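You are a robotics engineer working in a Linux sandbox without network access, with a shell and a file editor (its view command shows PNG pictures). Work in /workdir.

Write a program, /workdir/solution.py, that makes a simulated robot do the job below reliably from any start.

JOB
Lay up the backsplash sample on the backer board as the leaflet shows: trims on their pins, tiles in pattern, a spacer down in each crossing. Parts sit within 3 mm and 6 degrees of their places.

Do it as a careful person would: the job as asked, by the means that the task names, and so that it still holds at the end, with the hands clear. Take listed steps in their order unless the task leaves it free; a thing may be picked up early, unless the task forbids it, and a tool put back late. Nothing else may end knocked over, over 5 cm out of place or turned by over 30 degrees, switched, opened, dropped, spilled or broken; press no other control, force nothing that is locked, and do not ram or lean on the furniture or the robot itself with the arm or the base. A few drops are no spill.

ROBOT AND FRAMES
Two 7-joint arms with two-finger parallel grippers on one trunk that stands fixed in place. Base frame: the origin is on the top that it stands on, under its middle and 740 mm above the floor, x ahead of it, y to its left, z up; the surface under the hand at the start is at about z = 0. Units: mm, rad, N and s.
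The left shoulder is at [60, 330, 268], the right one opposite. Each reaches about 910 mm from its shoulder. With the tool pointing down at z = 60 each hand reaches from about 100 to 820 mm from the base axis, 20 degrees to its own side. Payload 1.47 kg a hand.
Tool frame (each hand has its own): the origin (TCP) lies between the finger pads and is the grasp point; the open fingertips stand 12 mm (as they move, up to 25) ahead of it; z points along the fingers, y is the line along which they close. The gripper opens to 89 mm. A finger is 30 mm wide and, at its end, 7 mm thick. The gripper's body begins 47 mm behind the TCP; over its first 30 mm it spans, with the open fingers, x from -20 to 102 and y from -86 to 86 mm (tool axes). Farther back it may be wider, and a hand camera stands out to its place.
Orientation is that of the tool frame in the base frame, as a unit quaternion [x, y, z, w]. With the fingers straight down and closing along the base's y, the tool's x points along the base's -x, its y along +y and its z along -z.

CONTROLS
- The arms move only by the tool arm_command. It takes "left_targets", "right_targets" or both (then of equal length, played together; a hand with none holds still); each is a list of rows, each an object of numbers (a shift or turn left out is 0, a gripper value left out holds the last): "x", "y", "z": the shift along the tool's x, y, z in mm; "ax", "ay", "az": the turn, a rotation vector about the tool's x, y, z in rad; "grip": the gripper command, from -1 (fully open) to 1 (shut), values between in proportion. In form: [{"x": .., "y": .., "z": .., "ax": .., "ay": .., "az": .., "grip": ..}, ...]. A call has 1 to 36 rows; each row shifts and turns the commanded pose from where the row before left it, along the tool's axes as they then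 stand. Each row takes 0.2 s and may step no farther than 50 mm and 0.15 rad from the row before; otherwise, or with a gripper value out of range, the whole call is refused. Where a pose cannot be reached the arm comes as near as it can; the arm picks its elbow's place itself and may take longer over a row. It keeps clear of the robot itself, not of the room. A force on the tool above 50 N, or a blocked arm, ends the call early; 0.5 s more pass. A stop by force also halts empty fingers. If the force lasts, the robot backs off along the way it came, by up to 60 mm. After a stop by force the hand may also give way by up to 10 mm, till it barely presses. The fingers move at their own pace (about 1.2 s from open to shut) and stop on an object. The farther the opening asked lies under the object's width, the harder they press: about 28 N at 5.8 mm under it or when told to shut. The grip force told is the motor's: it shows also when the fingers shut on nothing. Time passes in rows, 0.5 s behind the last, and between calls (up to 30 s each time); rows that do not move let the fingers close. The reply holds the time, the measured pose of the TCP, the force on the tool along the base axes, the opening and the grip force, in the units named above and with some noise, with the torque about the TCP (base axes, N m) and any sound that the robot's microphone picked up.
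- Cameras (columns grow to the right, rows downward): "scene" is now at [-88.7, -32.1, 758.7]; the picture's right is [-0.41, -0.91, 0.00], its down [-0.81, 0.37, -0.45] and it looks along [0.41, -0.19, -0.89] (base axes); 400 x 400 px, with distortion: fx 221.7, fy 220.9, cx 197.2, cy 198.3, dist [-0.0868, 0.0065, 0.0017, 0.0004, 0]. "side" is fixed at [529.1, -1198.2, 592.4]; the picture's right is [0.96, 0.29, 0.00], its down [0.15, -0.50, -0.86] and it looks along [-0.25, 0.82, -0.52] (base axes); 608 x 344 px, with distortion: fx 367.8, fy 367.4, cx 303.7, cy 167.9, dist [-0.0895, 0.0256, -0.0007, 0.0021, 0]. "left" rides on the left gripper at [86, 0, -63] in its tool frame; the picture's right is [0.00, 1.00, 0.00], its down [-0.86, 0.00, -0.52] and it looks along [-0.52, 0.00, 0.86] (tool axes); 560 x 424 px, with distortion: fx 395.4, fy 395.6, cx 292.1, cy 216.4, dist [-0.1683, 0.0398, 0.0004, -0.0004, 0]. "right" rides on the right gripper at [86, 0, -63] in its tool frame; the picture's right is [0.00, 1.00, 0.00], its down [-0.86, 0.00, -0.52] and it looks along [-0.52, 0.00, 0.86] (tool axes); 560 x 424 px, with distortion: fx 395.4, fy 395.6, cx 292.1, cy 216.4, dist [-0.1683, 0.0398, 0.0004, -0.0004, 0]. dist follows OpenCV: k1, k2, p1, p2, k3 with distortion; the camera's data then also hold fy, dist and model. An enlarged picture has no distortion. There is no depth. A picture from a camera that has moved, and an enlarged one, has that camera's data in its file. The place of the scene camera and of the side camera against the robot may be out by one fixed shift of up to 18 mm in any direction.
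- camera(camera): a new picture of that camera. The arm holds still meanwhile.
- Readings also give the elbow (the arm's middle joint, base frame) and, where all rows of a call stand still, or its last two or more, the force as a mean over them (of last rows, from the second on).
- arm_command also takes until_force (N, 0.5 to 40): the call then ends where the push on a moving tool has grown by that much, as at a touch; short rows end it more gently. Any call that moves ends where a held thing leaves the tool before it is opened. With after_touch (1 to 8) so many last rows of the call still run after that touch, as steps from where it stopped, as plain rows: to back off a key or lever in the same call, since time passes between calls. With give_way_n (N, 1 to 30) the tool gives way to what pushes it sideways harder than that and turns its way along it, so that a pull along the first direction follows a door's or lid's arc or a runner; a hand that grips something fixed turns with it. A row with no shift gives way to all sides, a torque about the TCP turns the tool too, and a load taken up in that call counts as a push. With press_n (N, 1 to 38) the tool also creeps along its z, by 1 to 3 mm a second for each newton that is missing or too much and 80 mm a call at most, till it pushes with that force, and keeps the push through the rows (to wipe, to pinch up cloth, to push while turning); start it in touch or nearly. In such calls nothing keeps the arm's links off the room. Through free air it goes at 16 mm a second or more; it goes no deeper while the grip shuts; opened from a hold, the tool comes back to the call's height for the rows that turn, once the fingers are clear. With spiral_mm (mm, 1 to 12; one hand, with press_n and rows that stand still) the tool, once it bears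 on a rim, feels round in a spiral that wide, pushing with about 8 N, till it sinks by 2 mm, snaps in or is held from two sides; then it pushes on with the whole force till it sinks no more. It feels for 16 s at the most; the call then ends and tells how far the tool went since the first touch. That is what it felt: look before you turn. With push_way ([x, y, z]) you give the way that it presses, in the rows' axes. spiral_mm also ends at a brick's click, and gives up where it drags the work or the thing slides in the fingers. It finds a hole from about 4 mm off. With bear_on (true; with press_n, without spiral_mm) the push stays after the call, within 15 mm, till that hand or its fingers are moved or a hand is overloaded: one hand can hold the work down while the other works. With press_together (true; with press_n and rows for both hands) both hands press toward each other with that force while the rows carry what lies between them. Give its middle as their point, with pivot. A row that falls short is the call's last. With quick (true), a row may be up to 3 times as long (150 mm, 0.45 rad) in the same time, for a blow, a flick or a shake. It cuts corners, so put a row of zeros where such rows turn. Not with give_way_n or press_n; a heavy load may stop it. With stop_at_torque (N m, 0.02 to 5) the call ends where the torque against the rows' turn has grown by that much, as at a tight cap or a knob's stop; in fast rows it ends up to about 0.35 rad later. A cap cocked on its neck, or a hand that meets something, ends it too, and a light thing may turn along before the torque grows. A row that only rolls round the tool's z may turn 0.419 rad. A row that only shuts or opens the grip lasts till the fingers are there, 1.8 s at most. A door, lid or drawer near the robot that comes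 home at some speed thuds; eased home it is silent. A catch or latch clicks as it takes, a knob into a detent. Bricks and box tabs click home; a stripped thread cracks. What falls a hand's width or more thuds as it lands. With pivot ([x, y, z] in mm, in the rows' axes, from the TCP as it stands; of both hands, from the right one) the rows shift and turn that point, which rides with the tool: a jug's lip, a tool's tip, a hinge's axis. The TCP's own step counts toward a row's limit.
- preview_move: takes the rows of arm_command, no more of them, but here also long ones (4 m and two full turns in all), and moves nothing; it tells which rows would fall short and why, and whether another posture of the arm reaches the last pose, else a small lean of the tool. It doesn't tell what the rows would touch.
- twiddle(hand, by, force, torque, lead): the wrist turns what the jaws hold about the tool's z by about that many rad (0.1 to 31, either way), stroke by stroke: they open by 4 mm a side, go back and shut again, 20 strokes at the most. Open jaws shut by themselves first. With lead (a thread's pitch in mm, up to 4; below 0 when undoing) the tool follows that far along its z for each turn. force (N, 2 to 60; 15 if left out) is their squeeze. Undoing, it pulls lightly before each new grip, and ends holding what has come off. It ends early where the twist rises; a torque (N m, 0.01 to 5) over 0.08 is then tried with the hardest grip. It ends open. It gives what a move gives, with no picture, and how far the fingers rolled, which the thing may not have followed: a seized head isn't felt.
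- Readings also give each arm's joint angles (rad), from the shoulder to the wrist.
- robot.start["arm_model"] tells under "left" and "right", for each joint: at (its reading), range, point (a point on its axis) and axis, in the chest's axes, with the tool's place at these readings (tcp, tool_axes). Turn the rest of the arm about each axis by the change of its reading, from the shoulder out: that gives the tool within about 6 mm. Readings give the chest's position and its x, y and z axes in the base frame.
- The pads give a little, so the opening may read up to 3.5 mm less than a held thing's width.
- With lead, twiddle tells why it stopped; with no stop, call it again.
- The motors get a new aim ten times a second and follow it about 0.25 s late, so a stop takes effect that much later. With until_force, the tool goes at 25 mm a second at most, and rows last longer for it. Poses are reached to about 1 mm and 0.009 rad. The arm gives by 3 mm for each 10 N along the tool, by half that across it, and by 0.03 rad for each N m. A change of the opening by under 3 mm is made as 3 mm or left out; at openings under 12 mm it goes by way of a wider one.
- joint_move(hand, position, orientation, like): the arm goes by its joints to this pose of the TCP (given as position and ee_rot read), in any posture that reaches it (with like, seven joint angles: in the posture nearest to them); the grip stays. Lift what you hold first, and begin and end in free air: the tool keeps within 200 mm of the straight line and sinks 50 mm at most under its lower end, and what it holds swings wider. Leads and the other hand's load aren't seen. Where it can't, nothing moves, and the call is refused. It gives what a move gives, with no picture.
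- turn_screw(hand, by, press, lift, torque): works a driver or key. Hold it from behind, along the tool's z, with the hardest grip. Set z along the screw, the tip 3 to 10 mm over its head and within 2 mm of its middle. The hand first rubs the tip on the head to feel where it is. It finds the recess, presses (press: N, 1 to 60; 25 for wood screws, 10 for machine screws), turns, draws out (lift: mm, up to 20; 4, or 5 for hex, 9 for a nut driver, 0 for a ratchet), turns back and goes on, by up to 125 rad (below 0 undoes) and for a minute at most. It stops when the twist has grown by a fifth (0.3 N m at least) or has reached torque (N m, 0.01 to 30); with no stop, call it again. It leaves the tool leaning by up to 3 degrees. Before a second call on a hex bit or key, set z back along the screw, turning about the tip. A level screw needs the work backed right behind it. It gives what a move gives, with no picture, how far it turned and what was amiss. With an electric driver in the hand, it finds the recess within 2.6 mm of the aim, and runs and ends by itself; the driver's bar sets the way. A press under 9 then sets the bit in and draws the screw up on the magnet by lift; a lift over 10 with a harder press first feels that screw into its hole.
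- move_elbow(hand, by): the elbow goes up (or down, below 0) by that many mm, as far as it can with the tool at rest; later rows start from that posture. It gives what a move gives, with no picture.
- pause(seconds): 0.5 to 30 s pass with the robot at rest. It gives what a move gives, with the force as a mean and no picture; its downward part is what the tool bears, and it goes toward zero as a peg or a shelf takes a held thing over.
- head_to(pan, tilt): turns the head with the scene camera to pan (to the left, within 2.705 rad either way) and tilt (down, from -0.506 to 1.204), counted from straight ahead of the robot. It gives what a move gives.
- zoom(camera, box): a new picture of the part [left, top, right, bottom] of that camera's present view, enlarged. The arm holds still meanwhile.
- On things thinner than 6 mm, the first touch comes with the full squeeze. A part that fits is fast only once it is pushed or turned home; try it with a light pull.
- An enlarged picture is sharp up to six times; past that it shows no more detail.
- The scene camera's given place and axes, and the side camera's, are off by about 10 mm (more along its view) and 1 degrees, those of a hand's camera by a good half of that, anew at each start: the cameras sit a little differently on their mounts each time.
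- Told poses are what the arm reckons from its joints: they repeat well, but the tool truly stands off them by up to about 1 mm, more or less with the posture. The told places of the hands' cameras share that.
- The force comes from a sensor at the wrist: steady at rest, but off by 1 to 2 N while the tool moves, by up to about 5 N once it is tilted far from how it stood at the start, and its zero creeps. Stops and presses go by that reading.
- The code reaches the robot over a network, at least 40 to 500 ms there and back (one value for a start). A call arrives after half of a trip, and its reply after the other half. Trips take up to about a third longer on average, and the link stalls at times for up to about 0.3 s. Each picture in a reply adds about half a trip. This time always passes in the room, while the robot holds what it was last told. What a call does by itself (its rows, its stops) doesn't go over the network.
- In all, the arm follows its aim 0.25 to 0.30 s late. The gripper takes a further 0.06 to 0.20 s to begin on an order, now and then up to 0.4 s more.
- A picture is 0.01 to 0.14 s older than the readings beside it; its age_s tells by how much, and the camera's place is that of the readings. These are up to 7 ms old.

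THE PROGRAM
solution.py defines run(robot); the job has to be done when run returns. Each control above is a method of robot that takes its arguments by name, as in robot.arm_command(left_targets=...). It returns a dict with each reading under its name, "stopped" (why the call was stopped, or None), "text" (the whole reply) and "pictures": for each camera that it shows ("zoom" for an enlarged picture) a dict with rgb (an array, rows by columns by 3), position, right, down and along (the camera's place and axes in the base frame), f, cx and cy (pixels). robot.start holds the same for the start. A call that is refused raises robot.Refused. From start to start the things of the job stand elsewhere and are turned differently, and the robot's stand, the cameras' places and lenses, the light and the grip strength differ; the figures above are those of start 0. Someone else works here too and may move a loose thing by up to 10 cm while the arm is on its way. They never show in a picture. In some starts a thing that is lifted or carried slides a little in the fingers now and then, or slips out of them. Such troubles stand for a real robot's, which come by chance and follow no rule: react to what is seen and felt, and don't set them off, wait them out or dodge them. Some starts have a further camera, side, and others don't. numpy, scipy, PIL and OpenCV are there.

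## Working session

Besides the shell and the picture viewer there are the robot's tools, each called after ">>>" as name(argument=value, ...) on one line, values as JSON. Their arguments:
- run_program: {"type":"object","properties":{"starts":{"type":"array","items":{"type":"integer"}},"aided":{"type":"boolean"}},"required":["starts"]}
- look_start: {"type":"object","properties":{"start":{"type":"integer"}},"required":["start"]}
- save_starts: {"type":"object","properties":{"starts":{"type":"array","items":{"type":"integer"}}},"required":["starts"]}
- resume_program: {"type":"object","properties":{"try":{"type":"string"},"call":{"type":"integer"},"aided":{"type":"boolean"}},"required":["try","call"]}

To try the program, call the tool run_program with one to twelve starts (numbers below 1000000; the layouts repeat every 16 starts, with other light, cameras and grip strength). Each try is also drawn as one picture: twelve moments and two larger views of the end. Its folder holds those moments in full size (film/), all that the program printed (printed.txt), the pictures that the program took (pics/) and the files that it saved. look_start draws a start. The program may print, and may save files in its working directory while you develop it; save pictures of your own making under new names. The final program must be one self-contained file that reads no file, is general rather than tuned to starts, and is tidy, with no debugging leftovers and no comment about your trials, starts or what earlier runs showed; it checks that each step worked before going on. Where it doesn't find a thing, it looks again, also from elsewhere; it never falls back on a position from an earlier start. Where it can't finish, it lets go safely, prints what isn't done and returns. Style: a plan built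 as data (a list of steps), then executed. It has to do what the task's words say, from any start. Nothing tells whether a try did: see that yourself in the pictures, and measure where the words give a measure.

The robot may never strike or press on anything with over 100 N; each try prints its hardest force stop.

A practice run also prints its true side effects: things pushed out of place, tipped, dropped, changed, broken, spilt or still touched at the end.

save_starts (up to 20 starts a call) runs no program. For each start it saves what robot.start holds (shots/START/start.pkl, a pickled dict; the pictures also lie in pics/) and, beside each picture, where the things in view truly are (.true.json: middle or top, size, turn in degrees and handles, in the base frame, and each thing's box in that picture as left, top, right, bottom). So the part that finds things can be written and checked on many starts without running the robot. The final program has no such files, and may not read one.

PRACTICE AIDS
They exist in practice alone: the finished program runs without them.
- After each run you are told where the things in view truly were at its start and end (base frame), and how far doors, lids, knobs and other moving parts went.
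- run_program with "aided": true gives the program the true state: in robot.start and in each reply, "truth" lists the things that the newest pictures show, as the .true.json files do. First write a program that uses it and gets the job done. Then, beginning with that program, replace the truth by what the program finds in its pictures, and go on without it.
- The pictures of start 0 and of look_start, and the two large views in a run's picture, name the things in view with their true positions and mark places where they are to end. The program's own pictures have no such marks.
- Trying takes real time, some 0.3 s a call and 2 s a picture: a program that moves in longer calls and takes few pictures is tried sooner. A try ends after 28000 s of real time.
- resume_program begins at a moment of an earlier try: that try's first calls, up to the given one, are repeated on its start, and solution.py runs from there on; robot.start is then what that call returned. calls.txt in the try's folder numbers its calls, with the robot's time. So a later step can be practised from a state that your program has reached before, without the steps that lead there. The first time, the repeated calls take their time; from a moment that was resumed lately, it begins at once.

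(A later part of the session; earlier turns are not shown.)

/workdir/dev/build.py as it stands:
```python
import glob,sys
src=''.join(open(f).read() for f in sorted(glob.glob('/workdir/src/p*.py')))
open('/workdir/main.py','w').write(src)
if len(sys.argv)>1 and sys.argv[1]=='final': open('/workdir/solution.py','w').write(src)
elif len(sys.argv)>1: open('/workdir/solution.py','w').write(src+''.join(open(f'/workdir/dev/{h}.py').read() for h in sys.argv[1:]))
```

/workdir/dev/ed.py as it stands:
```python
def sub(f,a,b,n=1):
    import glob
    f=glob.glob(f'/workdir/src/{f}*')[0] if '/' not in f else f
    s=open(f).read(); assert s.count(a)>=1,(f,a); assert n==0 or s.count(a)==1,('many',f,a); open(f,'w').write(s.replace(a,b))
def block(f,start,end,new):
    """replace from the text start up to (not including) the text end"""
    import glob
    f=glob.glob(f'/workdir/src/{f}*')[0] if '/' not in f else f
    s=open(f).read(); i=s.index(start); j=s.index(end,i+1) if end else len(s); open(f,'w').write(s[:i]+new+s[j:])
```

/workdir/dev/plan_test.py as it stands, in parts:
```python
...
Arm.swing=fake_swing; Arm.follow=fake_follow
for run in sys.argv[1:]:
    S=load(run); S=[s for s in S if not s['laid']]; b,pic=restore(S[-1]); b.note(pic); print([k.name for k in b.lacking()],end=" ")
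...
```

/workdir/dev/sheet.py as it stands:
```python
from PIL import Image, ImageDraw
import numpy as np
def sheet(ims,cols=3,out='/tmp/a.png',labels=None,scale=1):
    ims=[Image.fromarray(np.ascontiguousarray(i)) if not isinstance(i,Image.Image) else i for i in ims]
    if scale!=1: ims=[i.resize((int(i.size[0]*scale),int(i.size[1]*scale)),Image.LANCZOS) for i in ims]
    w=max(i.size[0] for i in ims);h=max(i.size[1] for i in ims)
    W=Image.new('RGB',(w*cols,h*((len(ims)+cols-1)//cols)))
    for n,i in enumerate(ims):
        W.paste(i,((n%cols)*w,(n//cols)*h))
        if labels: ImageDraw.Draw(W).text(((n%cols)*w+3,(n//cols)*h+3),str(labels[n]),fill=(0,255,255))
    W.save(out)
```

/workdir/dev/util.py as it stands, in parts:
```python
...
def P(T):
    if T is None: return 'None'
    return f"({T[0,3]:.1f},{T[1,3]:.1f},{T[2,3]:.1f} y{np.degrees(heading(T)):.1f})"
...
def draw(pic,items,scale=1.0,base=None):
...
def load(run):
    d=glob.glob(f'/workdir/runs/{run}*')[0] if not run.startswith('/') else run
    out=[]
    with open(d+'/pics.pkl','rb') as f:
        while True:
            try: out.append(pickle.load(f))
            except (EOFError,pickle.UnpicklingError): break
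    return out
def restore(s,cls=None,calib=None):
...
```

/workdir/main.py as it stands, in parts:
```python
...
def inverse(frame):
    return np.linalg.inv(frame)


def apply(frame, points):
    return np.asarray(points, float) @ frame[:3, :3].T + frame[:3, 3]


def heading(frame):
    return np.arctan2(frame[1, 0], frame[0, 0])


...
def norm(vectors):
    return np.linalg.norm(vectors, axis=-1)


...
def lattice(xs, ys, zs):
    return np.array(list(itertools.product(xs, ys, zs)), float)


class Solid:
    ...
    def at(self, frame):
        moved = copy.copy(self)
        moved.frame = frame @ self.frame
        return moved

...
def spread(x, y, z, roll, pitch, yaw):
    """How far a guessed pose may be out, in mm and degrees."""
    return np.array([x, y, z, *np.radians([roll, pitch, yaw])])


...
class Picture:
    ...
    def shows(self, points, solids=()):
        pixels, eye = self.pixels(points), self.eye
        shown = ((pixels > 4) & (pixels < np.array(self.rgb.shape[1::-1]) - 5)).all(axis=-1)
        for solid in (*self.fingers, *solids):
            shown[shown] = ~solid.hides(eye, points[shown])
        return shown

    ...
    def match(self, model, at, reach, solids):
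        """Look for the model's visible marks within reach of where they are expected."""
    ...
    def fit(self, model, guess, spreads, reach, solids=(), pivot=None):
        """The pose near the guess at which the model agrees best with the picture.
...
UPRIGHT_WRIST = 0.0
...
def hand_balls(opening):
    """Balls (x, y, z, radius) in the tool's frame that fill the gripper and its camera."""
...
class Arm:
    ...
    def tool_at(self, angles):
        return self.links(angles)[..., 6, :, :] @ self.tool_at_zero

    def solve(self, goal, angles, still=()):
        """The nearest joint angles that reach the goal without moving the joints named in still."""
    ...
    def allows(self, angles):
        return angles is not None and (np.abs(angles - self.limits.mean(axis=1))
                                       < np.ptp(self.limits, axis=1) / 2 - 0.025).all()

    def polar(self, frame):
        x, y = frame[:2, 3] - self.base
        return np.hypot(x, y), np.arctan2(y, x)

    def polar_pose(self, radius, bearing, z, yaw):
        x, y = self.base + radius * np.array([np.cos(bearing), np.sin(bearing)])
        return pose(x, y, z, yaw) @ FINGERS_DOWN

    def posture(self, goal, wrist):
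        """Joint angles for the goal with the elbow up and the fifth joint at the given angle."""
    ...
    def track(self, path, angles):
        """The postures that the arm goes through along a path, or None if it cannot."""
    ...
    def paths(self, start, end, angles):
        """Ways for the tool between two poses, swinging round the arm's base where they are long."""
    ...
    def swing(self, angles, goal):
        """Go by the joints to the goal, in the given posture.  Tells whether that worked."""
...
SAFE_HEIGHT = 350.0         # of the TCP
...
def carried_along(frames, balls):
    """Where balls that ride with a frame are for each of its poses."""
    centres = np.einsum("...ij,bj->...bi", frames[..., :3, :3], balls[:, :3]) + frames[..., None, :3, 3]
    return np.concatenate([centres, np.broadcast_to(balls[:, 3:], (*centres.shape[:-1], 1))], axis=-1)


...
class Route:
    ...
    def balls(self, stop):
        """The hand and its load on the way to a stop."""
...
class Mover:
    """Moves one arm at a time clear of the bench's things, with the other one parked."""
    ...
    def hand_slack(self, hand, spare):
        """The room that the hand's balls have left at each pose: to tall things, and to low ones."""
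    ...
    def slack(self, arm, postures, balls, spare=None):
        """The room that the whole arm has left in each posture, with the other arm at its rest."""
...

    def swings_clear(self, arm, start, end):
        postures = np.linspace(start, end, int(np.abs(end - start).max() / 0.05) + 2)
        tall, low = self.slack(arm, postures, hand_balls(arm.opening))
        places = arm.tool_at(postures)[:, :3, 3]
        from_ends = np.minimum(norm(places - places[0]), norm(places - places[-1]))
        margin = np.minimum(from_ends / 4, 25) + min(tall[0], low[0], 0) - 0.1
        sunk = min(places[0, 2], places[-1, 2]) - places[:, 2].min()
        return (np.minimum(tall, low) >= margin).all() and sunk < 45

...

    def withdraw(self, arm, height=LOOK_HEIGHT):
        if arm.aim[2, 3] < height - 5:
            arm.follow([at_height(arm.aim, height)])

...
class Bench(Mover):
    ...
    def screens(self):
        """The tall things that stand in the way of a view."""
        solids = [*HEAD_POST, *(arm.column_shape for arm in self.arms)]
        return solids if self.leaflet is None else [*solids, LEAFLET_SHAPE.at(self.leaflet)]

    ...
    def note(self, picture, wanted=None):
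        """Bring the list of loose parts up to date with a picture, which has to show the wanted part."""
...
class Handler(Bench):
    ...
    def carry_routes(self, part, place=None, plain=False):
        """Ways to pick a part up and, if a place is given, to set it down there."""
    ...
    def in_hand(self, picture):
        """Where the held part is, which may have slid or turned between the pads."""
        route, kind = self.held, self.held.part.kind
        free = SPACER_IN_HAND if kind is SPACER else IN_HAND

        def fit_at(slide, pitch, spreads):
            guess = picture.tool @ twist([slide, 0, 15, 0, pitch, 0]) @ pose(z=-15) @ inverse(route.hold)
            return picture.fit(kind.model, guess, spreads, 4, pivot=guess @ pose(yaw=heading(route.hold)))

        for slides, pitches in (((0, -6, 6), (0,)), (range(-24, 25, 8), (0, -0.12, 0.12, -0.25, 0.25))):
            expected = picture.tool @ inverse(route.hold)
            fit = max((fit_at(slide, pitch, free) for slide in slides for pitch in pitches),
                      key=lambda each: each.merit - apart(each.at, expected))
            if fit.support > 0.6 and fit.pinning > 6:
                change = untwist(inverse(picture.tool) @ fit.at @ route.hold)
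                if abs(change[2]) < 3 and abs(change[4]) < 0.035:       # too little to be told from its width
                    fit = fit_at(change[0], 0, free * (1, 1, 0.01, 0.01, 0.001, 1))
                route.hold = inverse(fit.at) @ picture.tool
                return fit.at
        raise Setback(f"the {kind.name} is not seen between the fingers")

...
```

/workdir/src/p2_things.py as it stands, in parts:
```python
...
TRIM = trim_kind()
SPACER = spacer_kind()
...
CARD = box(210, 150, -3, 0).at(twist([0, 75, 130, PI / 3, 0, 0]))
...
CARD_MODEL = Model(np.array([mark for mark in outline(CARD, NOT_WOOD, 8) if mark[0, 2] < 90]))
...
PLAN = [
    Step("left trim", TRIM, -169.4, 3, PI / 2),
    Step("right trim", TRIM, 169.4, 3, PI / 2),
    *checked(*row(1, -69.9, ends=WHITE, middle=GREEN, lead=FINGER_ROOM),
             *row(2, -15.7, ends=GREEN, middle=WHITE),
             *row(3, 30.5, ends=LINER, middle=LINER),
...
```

View /tmp/a.png

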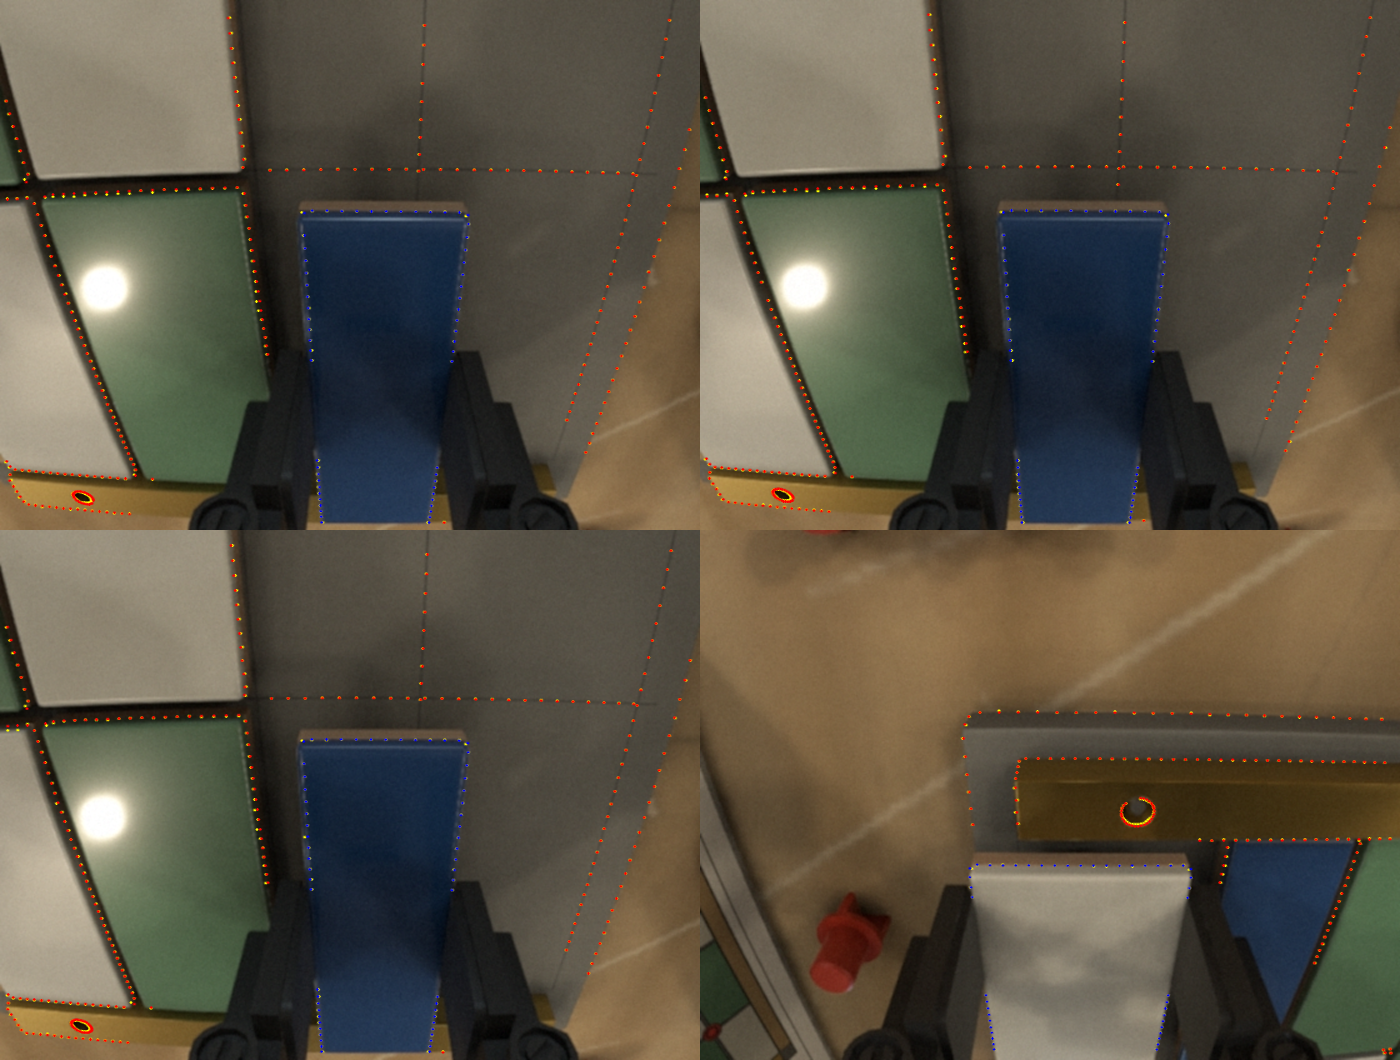

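```bash
cd /workdir && python3 - <<'E'
import sys; sys.path.insert(0,'dev')
from ed import *
sub('p7','abs(change[2]) < 3 and abs(change[4]) < 0.035','abs(change[2]) < 4.5 and abs(change[4]) < 0.06')
sub('dev/plan_test.py','for run in sys.argv[1:]:','''_t=Mover.travel
def travel(self,arm,angles,goal):
    log=[]; sc=Mover.swings_clear
    def rec(s,a,st,en):
        r=sc(s,a,st,en); ps=np.linspace(st,en,40); tall,low=s.slack(a,ps,hand_balls(a.opening)); pl=a.tool_at(ps)
        log.append(f"    {P(pl[0])}{'F' if abs(st[4])>1 else ''}->{P(pl[-1])}{'F' if abs(en[4])>1 else ''} {r} tall {tall[0]:.0f} {tall.min():.0f}@{tall.argmin()} {tall[-1]:.0f} low {low[0]:.0f} {low.min():.0f}@{low.argmin()} sunk {min(pl[0,2,3],pl[-1,2,3])-pl[:,2,3].min():.0f}"); return r
    Mover.swings_clear=rec; r=_t(self,arm,angles,goal); Mover.swings_clear=sc
    if not r and os.environ.get('V') and travel.n<int(os.environ['V']): print(arm.side,'\\n'+'\\n'.join(log[:14])); travel.n+=1
    return r
travel.n=0; Mover.travel=travel
import os
for run in sys.argv[1:]:''')
E
python3 dev/build.py; V=4 python3 dev/plan_test.py 008_start103 | cut -c1-150 | awk 'NR<=15||NR>45'; V=1 python3 dev/plan_test.py 008_start107 | cut -c1-150
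```

```text
[] left 
    (221.0,-262.8,100.0 y-88.6)->(25.0,728.6,400.0 y95.0) False tall 2 2@0 88 low 78 -74@15 sunk 0
    (221.0,-262.8,100.0 y-88.6)->(221.0,-262.8,210.0 y-88.6) False tall 2 -12@36 -12 low 78 78@0 sunk 0
    (221.0,-262.8,100.0 y-88.6)->(219.8,-258.5,300.0 y-88.6) False tall 2 -16@21 -11 low 78 78@0 sunk 0
    (221.0,-262.8,100.0 y-88.6)->(177.9,-104.2,259.9 y-88.6) False tall 2 -9@16 49 low 78 78@0 sunk 0
    (221.0,-262.8,100.0 y-88.6)->(198.8,-181.3,370.1 y-88.6) False tall 2 -4@13 39 low 78 78@0 sunk 0
    (221.0,-262.8,100.0 y-88.6)->(198.8,-181.3,370.0 y-88.6) False tall 2 -3@13 39 low 78 78@0 sunk 0
    (221.0,-262.8,100.0 y-88.6)->(146.4,11.6,379.9 y-74.8) False tall 2 2@0 75 low 78 78@0 sunk 0
    (221.0,-262.8,100.0 y-88.6)->(31.1,658.9,379.9 y95.0) False tall 2 2@0 88 low 78 -65@15 sunk 0
    (221.0,-262.8,100.0 y-88.6)->(25.0,728.6,370.0 y95.0) False tall 2 2@0 88 low 78 -85@15 sunk 0
    (221.0,-262.8,100.0 y-88.6)->(25.0,728.6,370.0 y95.0) False tall 2 2@0 88 low 78 -85@15 sunk 0
    (221.0,-262.8,100.0 y-88.6)->(25.0,728.6,260.0 y95.0) False tall 2 2@0 88 low 78 -126@15 sunk 0
    (221.0,-262.8,100.0 y-88.6)->(25.0,728.6,300.0 y95.0) False tall 2 2@0 88 low 78 -110@15 sunk 0
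    (221.0,-262.8,100.0 y-88.6)->(25.0,728.6,400.0 y95.0) False tall 2 2@0 88 low 78 -74@15 sunk 0
    (221.0,-262.8,100.0 y-88.6)->(25.0,728.6,400.0 y95.0) False tall 2 2@0 88 low 78 -74@15 sunk 0
right 
    (224.0,-386.0,100.0 y-88.6)F->(25.0,-728.4,400.0 y-95.0) False tall 54 38@15 88 low 60 9@10 sunk 43
    (224.0,-386.0,100.0 y-88.6)F->(324.9,-420.5,369.7 y-88.6) False tall 54 -9@19 88 low 60 -4@9 sunk 63
    (224.0,-386.0,100.0 y-88.6)F->(372.2,-436.6,379.9 y-18.9) False tall 54 -10@19 88 low 60 -2@10 sunk 56
    (224.0,-386.0,100.0 y-88.6)F->(31.1,-658.7,379.9 y-95.0) False tall 54 54@0 88 low 60 -3@11 sunk 56
    (224.0,-386.0,100.0 y-88.6)F->(25.0,-728.4,370.0 y-95.0) False tall 54 45@15 88 low 60 3@11 sunk 50
    (224.0,-386.0,100.0 y-88.6)F->(25.0,-728.4,370.0 y-95.0) False tall 54 45@15 88 low 60 3@11 sunk 50
    (224.0,-386.0,100.0 y-88.6)F->(25.0,-728.4,260.0 y-95.0) False tall 54 54@0 88 low 60 -10@15 sunk 73
    (224.0,-386.0,100.0 y-88.6)F->(25.0,-728.4,300.0 y-95.0) False tall 54 54@0 88 low 60 -9@14 sunk 64
    (224.0,-386.0,100.0 y-88.6)F->(25.0,-728.4,400.0 y-95.0) False tall 54 38@15 88 low 60 9@10 sunk 43
    (224.0,-386.0,100.0 y-88.6)F->(25.0,-728.4,400.0 y-95.0) False tall 54 38@15 88 low 60 9@10 sunk 43
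008_start103 (278.9,-384.6,0.0 y-88.6) r3 r2 l3!PARK r1 rF2!PARK r1 r2 r2 r1 r2 r2 r2 rF2 r1 rF1!PARK(4s) r1 r1 r1 r1 [space (187.9,-156.0,0.0 y56.2) 
[] left 
    (25.0,728.6,400.0 y95.0)->(101.2,-139.9,100.0 y-77.6) False tall 88 26@39 26 low 89 -56@19 sunk 0
    (25.0,728.6,400.0 y95.0)->(25.0,728.6,400.0 y95.0) True tall 88 88@0 88 low 89 89@0 sunk 0
    (25.0,728.6,400.0 y95.0)->(25.0,728.6,300.0 y95.0) False tall 88 88@5 88 low 89 -11@39 sunk 0
    (25.0,728.6,400.0 y95.0)->(25.0,728.6,300.0 y95.0) False tall 88 88@5 88 low 89 -11@39 sunk 0
    (25.0,728.6,400.0 y95.0)->(25.0,728.6,260.0 y95.0) False tall 88 88@17 88 low 89 -51@39 sunk 0
    (25.0,728.6,400.0 y95.0)->(25.0,728.6,260.0 y95.0) False tall 88 88@17 88 low 89 -51@39 sunk 0
    (25.0,728.6,400.0 y95.0)->(25.0,728.6,370.0 y95.0) True tall 88 88@3 88 low 89 59@39 sunk 0
    (25.0,728.6,400.0 y95.0)->(25.0,728.6,370.0 y95.0) True tall 88 88@7 88 low 89 59@39 sunk 0
    (25.0,728.6,400.0 y95.0)->(31.1,658.9,379.9 y95.0) True tall 88 88@7 88 low 89 68@39 sunk 0
    (25.0,728.6,400.0 y95.0)->(88.8,1.3,379.9 y-85.0) True tall 88 19@39 19 low 89 81@19 sunk 0
    (25.0,728.6,400.0 y95.0)->(101.2,-139.9,370.0 y-77.6) True tall 88 3@39 3 low 89 76@19 sunk 0
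    (25.0,728.6,400.0 y95.0)->(101.2,-139.9,370.0 y-77.6) True tall 88 3@39 3 low 89 76@19 sunk 0
    (25.0,728.6,400.0 y95.0)->(99.3,-118.2,260.0 y-77.6) False tall 88 16@39 16 low 89 21@19 sunk 0
    (25.0,728.6,400.0 y95.0)->(99.3,-118.2,260.0 y-77.6) False tall 88 16@39 16 low 89 21@19 sunk 0
008_start107 (300.7,-297.6,0.0 y-87.6) r2 r2 l1!GO r2 l1 l1 r2 r2 r1 r1 rF1 r2 [white (610.0,40.1,0.0 y86.4) relay k=0 2s] r2 r1 r1 r1 r1 r1 r1
```

```bash
cd /workdir && python3 - <<'E'
import sys; sys.path.insert(0,'dev')
from ed import *
block('p5','    def swings_clear','    def withdraw','''    def swings_clear(self, arm, start, end, margin):
        """Whether a move by the joints is free, with the margin away from its ends."""
        postures = np.linspace(start, end, int(np.abs(end - start).max() / 0.05) + 2)
        tall, low = self.slack(arm, postures, hand_balls(arm.opening))
        places = arm.tool_at(postures)[:, :3, 3]
        from_ends = np.minimum(norm(places - places[0]), norm(places - places[-1]))
        needed = margin * np.minimum(from_ends / 100, 1) + min(tall[0], low[0], 0) - 0.1
        sunk = min(places[0, 2], places[-1, 2]) - places[:, 2].min()
        return (np.minimum(tall, low) >= needed).all() and sunk < 45

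    @staticmethod
    def postures_above(arm, posture):
        tool = arm.tool_at(posture)
        radius, bearing = arm.polar(tool)
        radii = np.unique([radius, *np.clip([radius - 100, radius + 130], 300, 530)])
        ways = [arm.solve(arm.polar_pose(r, bearing, z, heading(tool)), posture, still=(4,))
                for z in (SAFE_HEIGHT + 20, 300, 210, 130) if z > tool[2, 3] for r in radii]
        ways += [arm.posture(arm.polar_pose(r, bearing, SAFE_HEIGHT + 25, yaw), UPRIGHT_WRIST)
                 for r, yaw in ((np.clip(radius, 300, 530), heading(tool)), (330, bearing))]
        return [way for way in ways if arm.allows(way)]

    def chain(self, arm, end):
        """The shortest list of postures by which the arm can swing to the end, or None."""
        for margin in (25, 6):
            chains, unreached = [[arm.angles]], None
            for chain in chains:
                if self.swings_clear(arm, chain[-1], end, margin):
                    return [*chain, end]
                if unreached is None:
                    unreached = self.postures_above(arm, arm.angles) + self.postures_above(arm, end)
                free = [self.swings_clear(arm, chain[-1], way, margin) for way in unreached]
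                chains += [[*chain, way] for way in itertools.compress(unreached, free)]
                unreached = [way for way, reached in zip(unreached, free) if not reached]
        return None

    def travel(self, arm, angles, goal):
        """Take the empty hand to the goal by the joints.  Tells whether that worked."""
        chain = self.chain(arm, angles)
        if chain is None:
            return False
        postures = []
        for start, end in zip(chain, chain[1:]):
            postures += list(np.linspace(start, end, int(abs(end[0] - start[0]) / 1.3) + 2)[1:])
        return all(arm.swing(posture, arm.tool_at(posture)) for posture in postures[:-1]) and arm.swing(angles, goal)

''')
sub('dev/plan_test.py','def rec(s,a,st,en):\n        r=sc(s,a,st,en)','def rec(s,a,st,en,m):\n        r=sc(s,a,st,en,m)')
sub('dev/plan_test.py','travel.n=0; Mover.travel=travel\nimport os','import os\ntravel.n=0\nif os.environ.get("V"): Mover.travel=travel')
E
python3 dev/build.py hook job;(python3 dev/plan_test.py 010_start0 008_start100 008_start107 > /tmp/o1 &  python3 dev/plan_test.py 008_start101 008_start103 008_start104 008_start106 > /tmp/o2; wait); cat /tmp/o1 /tmp/o2
```

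```text
[] 010_start0 (300.8,-274.4,0.0 y-91.1) l0 r2 r1 rF2 l1 l1 r2 r1 r1 r1 rF1 r2 r1 r3 r1 l1 l1 r1 r1 r1
[] 008_start100 (312.0,-289.6,0.0 y-90.3) r3 r2 r1 r1 l1 l1 r2 r2 r1 r1 r1 r2 rF5 r2 r1 r1 r1 r1 r1 r2
[] 008_start107 (300.7,-297.6,0.0 y-87.6) r2 r2 l1 r2 l1 l1 r2 r2 r1 r1 rF1 r2 [white (610.0,40.1,0.0 y86.4) relay k=0 2s] r2 r1 r1 r1 r1 r1 r1
[] 008_start101 (422.0,-7.0,0.0 y-178.9) [trim (-1.6,171.3,0.0 y56.3) relay k=0 0s] rF5 r1 l2 r1 r2 r3 l1 l2 l1 l1 [white (790.7,84.0,0.0 y170.2) NOGRASP 0s] [white (900.8,-226.6,0.0 y100.5) NOGRASP 0s] [green (817.8,-89.9,0.0 y44.6) NOGRASP 0s] l1 l1 l1 l1 l1 r1
[] 008_start103 (278.9,-384.6,0.0 y-88.6) r3 r2 l3 r1 rF2 r1 r2 r2 r1 r2 r2 r2 rF2 r1 rF1(3s) r1 r1 r1 r1 [space (187.9,-156.0,0.0 y56.2) relay k=0 1s]
[] 008_start104 (309.9,-277.9,0.0 y-92.2) r2 r2 r1 r3 l1 l1 r2 r1 r2 r1 rF2 r1 r5 r2 r1 r1 r1 r1 r1 r2
[] 008_start106 (316.0,117.7,0.0 y-94.5) r3 [trim (214.5,-348.4,0.0 y178.4) NOSPOT 8s] r1 r1 l1 l1 l2 l2 l1 l1 l5 lF2 lF3 l2 l1 l1 l1 l1 l1 [space (570.3,-132.7,0.0 y3.2) NOGRASP 0s]
```

```bash
cd /workdir && cat > /tmp/d.py <<'E'
import sys; sys.path.insert(0,'/workdir/dev')
from util import *
S=load('008_start106'); b,pic=restore(S[-1]); b.note(pic)
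for arm in b.arms:
    be=np.sign(arm.base[1])*np.radians(95); arm.rest=arm.angles=arm.posture(arm.polar_pose(400,be,400,be),0.0); arm.aim=arm.tool=arm.tool_at(arm.rest); arm.opening=60
print([(p.kind.name[:5],P(inverse(b.board)@p.at)) for p in b.loose if p.kind in (TRIM,SPACER)], P(inverse(b.board)@b.leaflet))
part=[p for p in b.loose if p.kind is TRIM and p.at[1,3]<-300][0]
for r in b.carry_routes(part,b.board@PLAN[1].place)[:4]:
    print([np.round(b.hand_slack(carried_along(stop[None],r.balls(k)),r.part),0).ravel().tolist() for k,stop in enumerate(r.stops)],P(r.stops[0]),P(r.stops[-1]))
    arm=b.arms[1]
    for w in (0.0,2.8,-2.8):
        q=arm.posture(r.stops[0],w)
        if q is None: print('   noik',w); continue
        msg=[]
        for k,(s,e) in enumerate(zip(r.stops,r.stops[1:]),1):
            for path in arm.paths(s,e,q):
                ps=arm.track(path,q)
                if ps is None: msg.append(f'{k}:lim'); continue
                t,l=b.slack(arm,ps,r.balls(k),r.part)
                if min(t.min(),l.min())<0: msg.append(f'{k}:t{t.min():.0f}l{l.min():.0f}'); continue
                break
            else: break
            q=ps[-1]
        print('  ',w,msg)
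part=[p for p in b.loose if p.kind is SPACER and p.at[0,3]>560][0]
for r in b.carry_routes(part)[:8]: print([np.round(b.hand_slack(carried_along(stop[None],r.balls(k)),r.part),0).ravel().tolist() for k,stop in enumerate(r.stops)],P(inverse(b.leaflet)@r.stops[1]))
E
python3 /tmp/d.py
```

```text
[('space', '(299.9,91.4,0.0 y103.2)'), ('space', '(78.9,175.5,0.0 y90.5)'), ('space', '(-19.2,157.1,0.0 y107.3)'), ('space', '(-367.0,164.7,0.0 y87.4)'), ('space', '(229.5,273.3,0.0 y97.7)'), ('trim', '(472.7,-64.3,0.0 y-87.1)'), ('trim', '(490.2,148.6,0.0 y107.1)'), ('space', '(-289.6,260.4,0.0 y115.8)')] (-10.0,189.0,0.0 y4.6)
[[-7.0, 74.0], [-8.0, 2.0], [-9.0, 47.0], [106.0, 28.0], [99.0, 11.0], [119.0, 2.0]] (209.5,-348.3,100.0 y178.4) (310.6,-51.8,40.0 y-4.5)
   noik 0.0
   2.8 ['1:t-9l2']
   -2.8 ['1:t-9l2']
[[-7.0, 74.0], [-8.0, 2.0], [-9.0, 47.0], [106.0, 28.0], [99.0, 11.0], [160.0, 2.0]] (209.5,-348.3,100.0 y178.4) (300.6,-51.0,40.0 y175.5)
   noik 0.0
   2.8 ['1:t-9l2']
   -2.8 ['1:t-9l2']
[[68.0, 74.0], [61.0, 2.0], [67.0, 47.0], [106.0, 28.0], [99.0, 11.0], [160.0, 2.0]] (219.5,-348.6,100.0 y-1.6) (300.6,-51.0,40.0 y175.5)
   noik 0.0
   2.8 ['3:lim', '3:lim', '3:lim', '3:lim', '3:lim', '3:lim']
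   -2.8 ['3:lim', '3:lim', '3:lim', '3:lim', '3:lim', '3:lim']
[[68.0, 74.0], [61.0, 2.0], [67.0, 47.0], [106.0, 28.0], [99.0, 11.0], [119.0, 2.0]] (219.5,-348.6,100.0 y-1.6) (310.6,-51.8,40.0 y-4.5)
   noik 0.0
   2.8 ['3:lim', '3:lim', '3:lim', '3:lim', '3:lim', '3:lim']
   -2.8 ['3:lim', '3:lim', '3:lim', '3:lim', '3:lim', '3:lim']
[[-14.0, 74.0], [-25.0, 11.0], [-15.0, 56.0]] (245.5,64.8,37.1 y93.2)
[[-27.0, 74.0], [-34.0, 11.0], [-34.0, 56.0]] (245.5,64.8,37.1 y138.2)
[[-0.0, 74.0], [-29.0, 11.0], [-6.0, 56.0]] (245.5,64.8,37.1 y-176.8)
[[-16.0, 74.0], [-25.0, 11.0], [-18.0, 56.0]] (245.5,64.8,37.1 y-131.8)
[[-14.0, 74.0], [-25.0, 11.0], [-15.0, 56.0]] (245.5,64.8,37.1 y-86.8)
[[2.0, 74.0], [-10.0, 11.0], [-3.0, 56.0]] (245.5,64.8,37.1 y-41.8)
[[-0.0, 74.0], [-10.0, 11.0], [-5.0, 56.0]] (245.5,64.8,37.1 y3.2)
[[-16.0, 74.0], [-25.0, 11.0], [-18.0, 56.0]] (245.5,64.8,37.1 y48.2)
```

```bash
cd /workdir && cat >> /tmp/d.py <<'E'
print('----'); arm=b.arms[1]; print(arm.limits.T)
part=[p for p in b.loose if p.kind is TRIM and p.at[1,3]<-300][0]
r=b.carry_routes(part,b.board@PLAN[1].place)[3]
for w in (2.8,-2.8):
    q=arm.posture(r.stops[0],w); print(q)
    q=arm.solve(r.stops[2],q)
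    for g in next(arm.paths(r.stops[2],r.stops[3],q))[::3]:
        q=arm.solve(g,q); print('  ',P(g),q)
        if q is None: break
E
python3 /tmp/d.py | sed -n '/----/,$p'
```

```text
----
[[-3.05 -2.02 -3.05 -0.05 -3.05 -1.66 -3.05]
 [ 3.05  2.06  3.05  3.16  3.05  3.11  3.05]]
[ 0.67 -0.41 -0.59  2.79  2.8  -0.73 -2.73]
   (237.4,-348.9,73.0 y-1.8) [ 0.75 -0.24 -0.73  2.75  2.86 -0.59 -2.83]
   (281.0,-326.1,73.0 y-2.3) [ 0.89 -0.05 -0.85  2.59  3.08 -0.59 -3.  ]
   (306.2,-270.8,73.0 y-2.8) [ 0.98  0.08 -0.78  2.48  3.24 -0.61 -2.98]
   (309.2,-198.4,73.0 y-3.3) [ 1.1   0.17 -0.68  2.38  3.33 -0.64 -2.81]
   (299.3,-126.8,73.0 y-3.9) [ 1.22  0.27 -0.61  2.26  3.38 -0.68 -2.63]
   (301.2,-67.3,73.0 y-4.4) [ 1.28  0.39 -0.56  2.09  3.44 -0.74 -2.54]
[-0.91 -0.41  0.59  2.79 -2.8  -0.73  2.56]
   (226.2,-349.1,73.0 y6.0) [-0.91 -0.28  0.65  2.79 -2.84 -0.6   2.51]
   (244.8,-347.9,73.0 y28.8) [-0.83 -0.19  0.64  2.72 -2.94 -0.58  2.27]
   (261.6,-341.9,73.0 y51.5) [-0.75 -0.11  0.64  2.66 -3.02 -0.58  2.02]
   (276.3,-331.0,73.0 y74.3) [-0.68 -0.06  0.65  2.6  -3.08 -0.58  1.76]
   (288.8,-315.7,73.0 y97.1) [-0.62 -0.01  0.67  2.56 -3.13 -0.59  1.49]
   (298.6,-296.3,73.0 y119.9) [-0.57  0.04  0.72  2.52 -3.18 -0.6   1.24]
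   (305.6,-273.6,73.0 y142.7) [-0.52  0.08  0.78  2.48 -3.24 -0.61  0.99]
   (309.4,-248.6,73.0 y165.5) [-0.48  0.13  0.85  2.45 -3.31 -0.62  0.76]
   (310.4,-222.2,73.0 y-171.7) [-0.44  0.18  0.93  2.41 -3.39 -0.64  0.54]
   (308.9,-195.3,73.0 y-148.9) [-0.4   0.24  1.01  2.38 -3.48 -0.66  0.33]
   (305.7,-168.6,73.0 y-126.1) [-0.35  0.31  1.09  2.35 -3.59 -0.69  0.13]
   (301.7,-142.8,73.0 y-103.3) [-0.3   0.4   1.16  2.32 -3.7  -0.74 -0.07]
   (298.2,-118.3,73.0 y-80.5) [-0.25  0.5   1.23  2.29 -3.83 -0.8  -0.29]
   (296.7,-95.7,73.0 y-57.7) [-0.21  0.61  1.28  2.25 -3.94 -0.87 -0.54]
   (298.8,-75.1,73.0 y-34.9) [-0.16  0.73  1.32  2.2  -4.05 -0.96 -0.82]
   (306.5,-57.1,73.0 y-12.1) [-0.13  0.86  1.36  2.14 -4.15 -1.06 -1.15]
```

```bash
cd /workdir && cat > /tmp/l.py <<'E'
import sys; sys.path.insert(0,'/workdir/dev')
from util import *
ims=[]
for run in sys.argv[1:]:
    S=load(run); last=[s for s in S if not s['laid']][-1]; out=[]
    for s in S:
        if s['laid']: break
        cal=[t for t in S if t['side']==s['side'] and not t['laid']][-1]
        b,pic=restore(s,calib=dict(cal,leaflet=last['leaflet'],board=last['board']))
        c=pic.shows(apply(b.leaflet,lattice((-215,215),(0,),(0,))),b.screens())
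        if c.any():
            f=pic.fit(CARD_MODEL,b.leaflet,spread(10,5,.3,.1,.1,2),14,b.screens()[:-1])
            out.append(f"#{s['n']}{c.astype(int)} {P(inverse(b.leaflet)@f.at)} {f.hits}/{f.match.in_view}p{f.pinning}")
            if len(ims)<6 and run==sys.argv[1]: ims.append(draw(pic,[(CARD.at(b.leaflet),(255,0,0)),(f,(0,0,255))],1))
    print(run,P(inverse(b.board)@b.leaflet),' | '.join(out))
sheet(ims[:4],2,'/tmp/a.png',None,1)
E
python3 /tmp/l.py 008_start106 008_start101 008_start103 008_start104 008_start107 010_start0 010_start100 | cut -c1-420
```

```text
008_start106 (-10.0,189.0,0.0 y4.6) 
008_start101 (17.0,210.7,0.0 y-1.1) 
008_start103 (9.3,225.0,0.0 y-1.1) 
008_start104 (7.3,198.5,0.0 y0.0) 
008_start107 (0.6,202.9,0.0 y-2.3) 
010_start0 (14.5,209.7,0.0 y1.2) 
010_start100 (3.7,197.9,0.0 y-0.0) Traceback (most recent call last):
  File "/tmp/l.py", line 16, in <module>
    sheet(ims[:4],2,'/tmp/a.png',None,1)
    ~~~~~^^^^^^^^^^^^^^^^^^^^^^^^^^^^^^^
  File "/workdir/dev/sheet.py", line 6, in sheet
    w=max(i.size[0] for i in ims);h=max(i.size[1] for i in ims)
ValueError: max() iterable argument is empty
```

View /tmp/a.png

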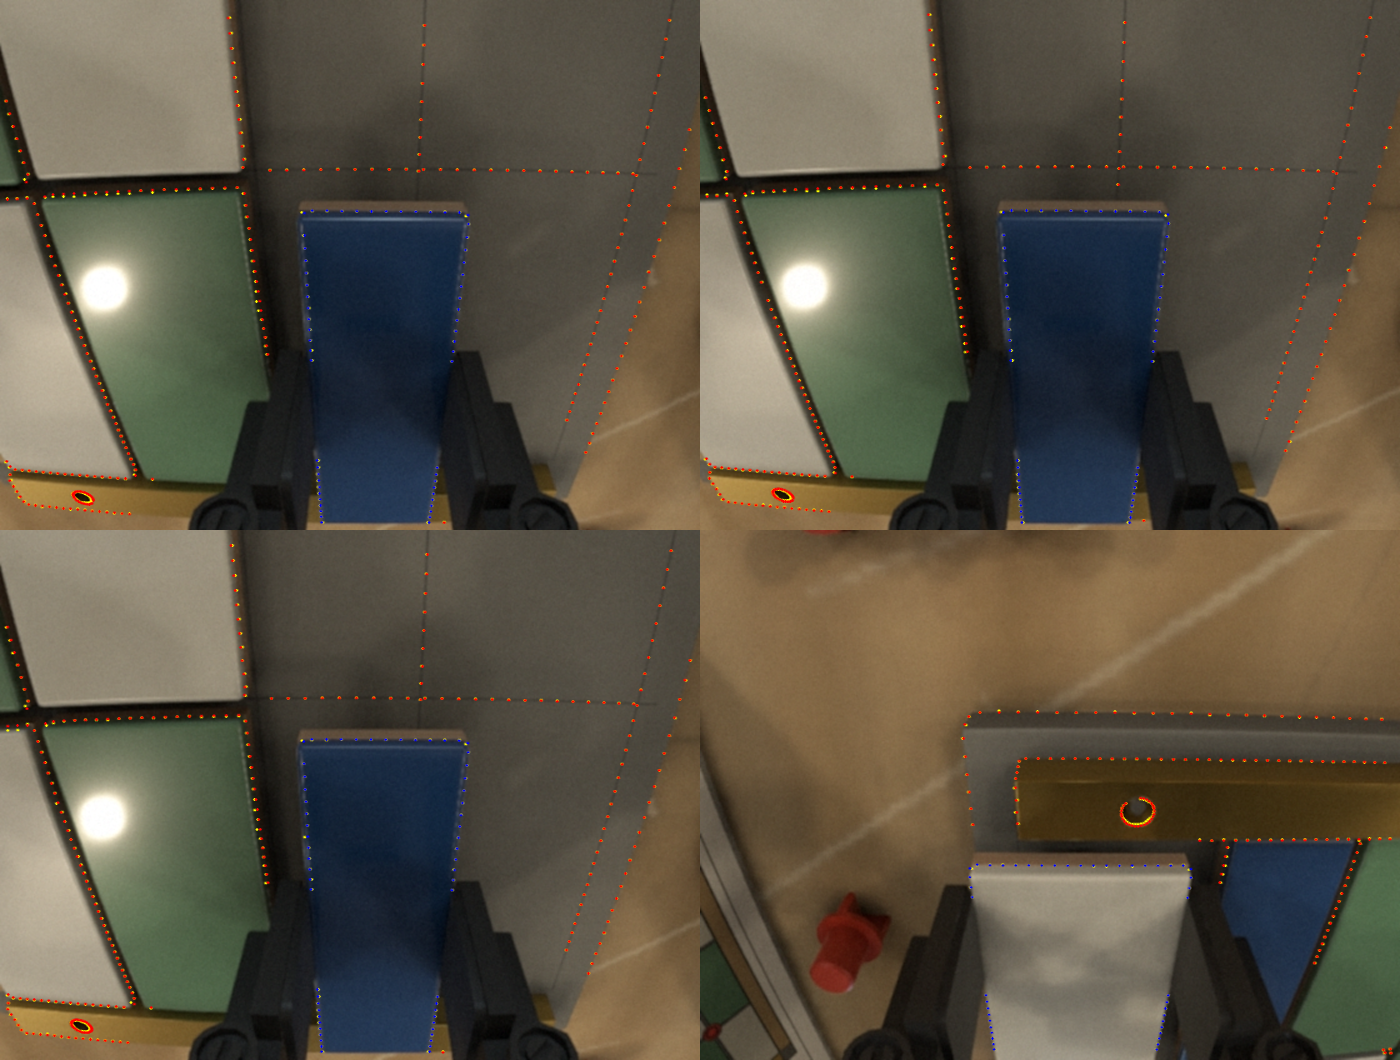

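```bash
cd /workdir && sed -i 's/,(0,))),b.screens())/,(0,))),b.screens()[:-1])/' /tmp/l.py && python3 /tmp/l.py 008_start106 008_start101 008_start103 008_start104 008_start107 010_start0 010_start100 | cut -c1-380
```

```text
008_start106 (-10.0,189.0,0.0 y4.6) #1[1 1] (0.5,3.3,0.1 y0.2) 54/75p8 | #2[1 1] (4.5,4.6,0.0 y0.1) 56/56p13 | #3[1 1] (4.8,3.1,0.0 y0.1) 55/64p5 | #4[1 1] (-2.1,3.5,0.0 y0.0) 61/78p9 | #5[0 1] (5.1,0.0,0.0 y0.0) 52/52p13 | #6[1 1] (2.6,-1.2,0.1 y-0.1) 78/78p13 | #7[1 0] (3.8,-1.4,0.0 y0.1) 61/63p2 | #8[0 1] (4.8,0.8,0.0 y0.0) 34/34p13 | #9[1 1] (3.8,-2.1,0.0 y0.1) 78/78p1 | #1
008_start101 (17.0,210.7,0.0 y-1.1) #1[1 1] (-1.6,6.3,0.0 y0.4) 55/75p3 | #2[0 1] (2.1,2.1,0.0 y0.2) 20/20p5 | #3[1 1] (-2.4,4.4,0.0 y0.1) 62/62p13 | #4[1 1] (-2.2,4.3,0.0 y0.0) 65/71p13 | #9[1 0] (-5.5,4.0,0.0 y0.3) 22/22p8 | #10[0 1] (-1.3,6.2,0.0 y0.4) 62/62p13 | #16[0 1] (-1.5,4.9,0.0 y0.5) 18/18p6 | #17[1 0] (-4.3,6.6,0.0 y0.1) 19/19p7 | #20[0 1] (-1.2,4.5,0.0 y0.6) 12/12p
008_start103 (9.3,225.0,0.0 y-1.1) #1[1 0] (-4.5,6.6,0.0 y-0.0) 28/43p2 | #2[0 1] (3.2,4.4,0.0 y-0.0) 43/43p0 | #3[1 1] (0.8,4.0,0.2 y-0.1) 75/78p25 | #5[1 1] (1.3,4.1,0.1 y-0.2) 63/76p13 | #6[1 0] (-0.3,-0.1,0.0 y-0.3) 29/29p2 | #7[0 1] (2.5,4.8,0.0 y0.3) 15/19p1 | #8[1 1] (0.3,3.8,0.0 y-0.2) 63/73p13 | #9[0 1] (1.8,-0.1,0.0 y-0.2) 37/37p0 | #10[1 0] (-3.6,4.9,0.0 y-0.1) 41/55
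008_start104 (7.3,198.5,0.0 y0.0) #1[1 0] (-5.8,3.8,0.0 y0.7) 43/52p4 | #2[1 1] (0.7,3.2,0.1 y0.6) 63/75p10 | #3[1 0] (-7.6,2.3,0.0 y0.8) 36/39p9 | #4[1 1] (-3.6,4.2,0.1 y0.8) 63/77p13 | #5[1 1] (-0.1,4.5,0.1 y0.8) 63/78p13 | #6[0 1] (-1.3,-0.4,-0.0 y0.9) 36/36p4 | #7[1 1] (-3.9,3.7,0.0 y0.8) 63/73p13 | #8[1 1] (-0.5,3.6,0.0 y0.8) 59/71p9 | #9[1 0] (-6.8,4.2,0.0 y0.8) 45/57p3 |
008_start107 (0.6,202.9,0.0 y-2.3) #1[1 0] (-6.4,7.7,0.0 y0.1) 37/51p4 | #2[1 1] (-1.7,5.8,0.2 y-0.2) 69/73p8 | #4[1 0] (-3.3,3.9,0.0 y-0.2) 48/49p1 | #5[1 1] (0.3,5.5,0.1 y-0.3) 64/77p13 | #6[1 1] (-0.9,5.3,0.1 y-0.3) 63/78p13 | #7[0 1] (4.1,5.1,0.0 y-0.2) 46/59p2 | #8[1 1] (0.5,4.8,0.0 y-0.2) 63/70p13 | #9[1 0] (-1.6,3.3,0.0 y-0.3) 48/63p1 | #10[1 1] (-1.0,1.3,0.0 y-0.1) 64/7
010_start0 (14.5,209.7,0.0 y1.2) #1[1 0] (-8.0,0.6,0.0 y0.2) 38/52p3 | #2[1 1] (-0.4,0.0,0.0 y0.1) 63/75p11 | #3[1 0] (-7.6,-1.9,0.0 y0.1) 39/40p4 | #4[1 1] (0.4,0.2,0.0 y0.0) 56/76p0 | #9[1 1] (-1.5,-0.5,-0.0 y0.1) 63/74p13 | #13[1 0] (-0.6,-1.7,-0.0 y-1.0) 9/12p0 | #15[1 0] (-1.5,-0.4,-0.0 y0.1) 23/36p1 | #16[0 1] (-2.1,-1.0,-0.0 y0.2) 14/21p1
010_start100 (3.7,197.9,0.0 y-0.0) #1[1 0] (-8.3,2.1,0.0 y0.2) 39/53p3 | #2[1 1] (-1.2,1.9,0.0 y0.2) 59/68p7 | #3[1 0] (-8.9,-1.7,0.0 y0.3) 56/57p1 | #4[1 1] (-0.9,-0.2,0.0 y0.3) 62/77p6 | #9[1 1] (-6.0,1.2,0.0 y0.2) 59/66p9 | #15[1 0] (-4.2,0.3,-0.0 y-0.1) 12/22p1 | #16[0 1] (1.1,-0.6,-0.0 y0.4) 11/24p1 | #17[1 0] (-5.6,-1.3,-0.0 y0.4) 14/29p1 | #20[0 1] (0.2,-2.0,-0.0 y0.1) 8
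```

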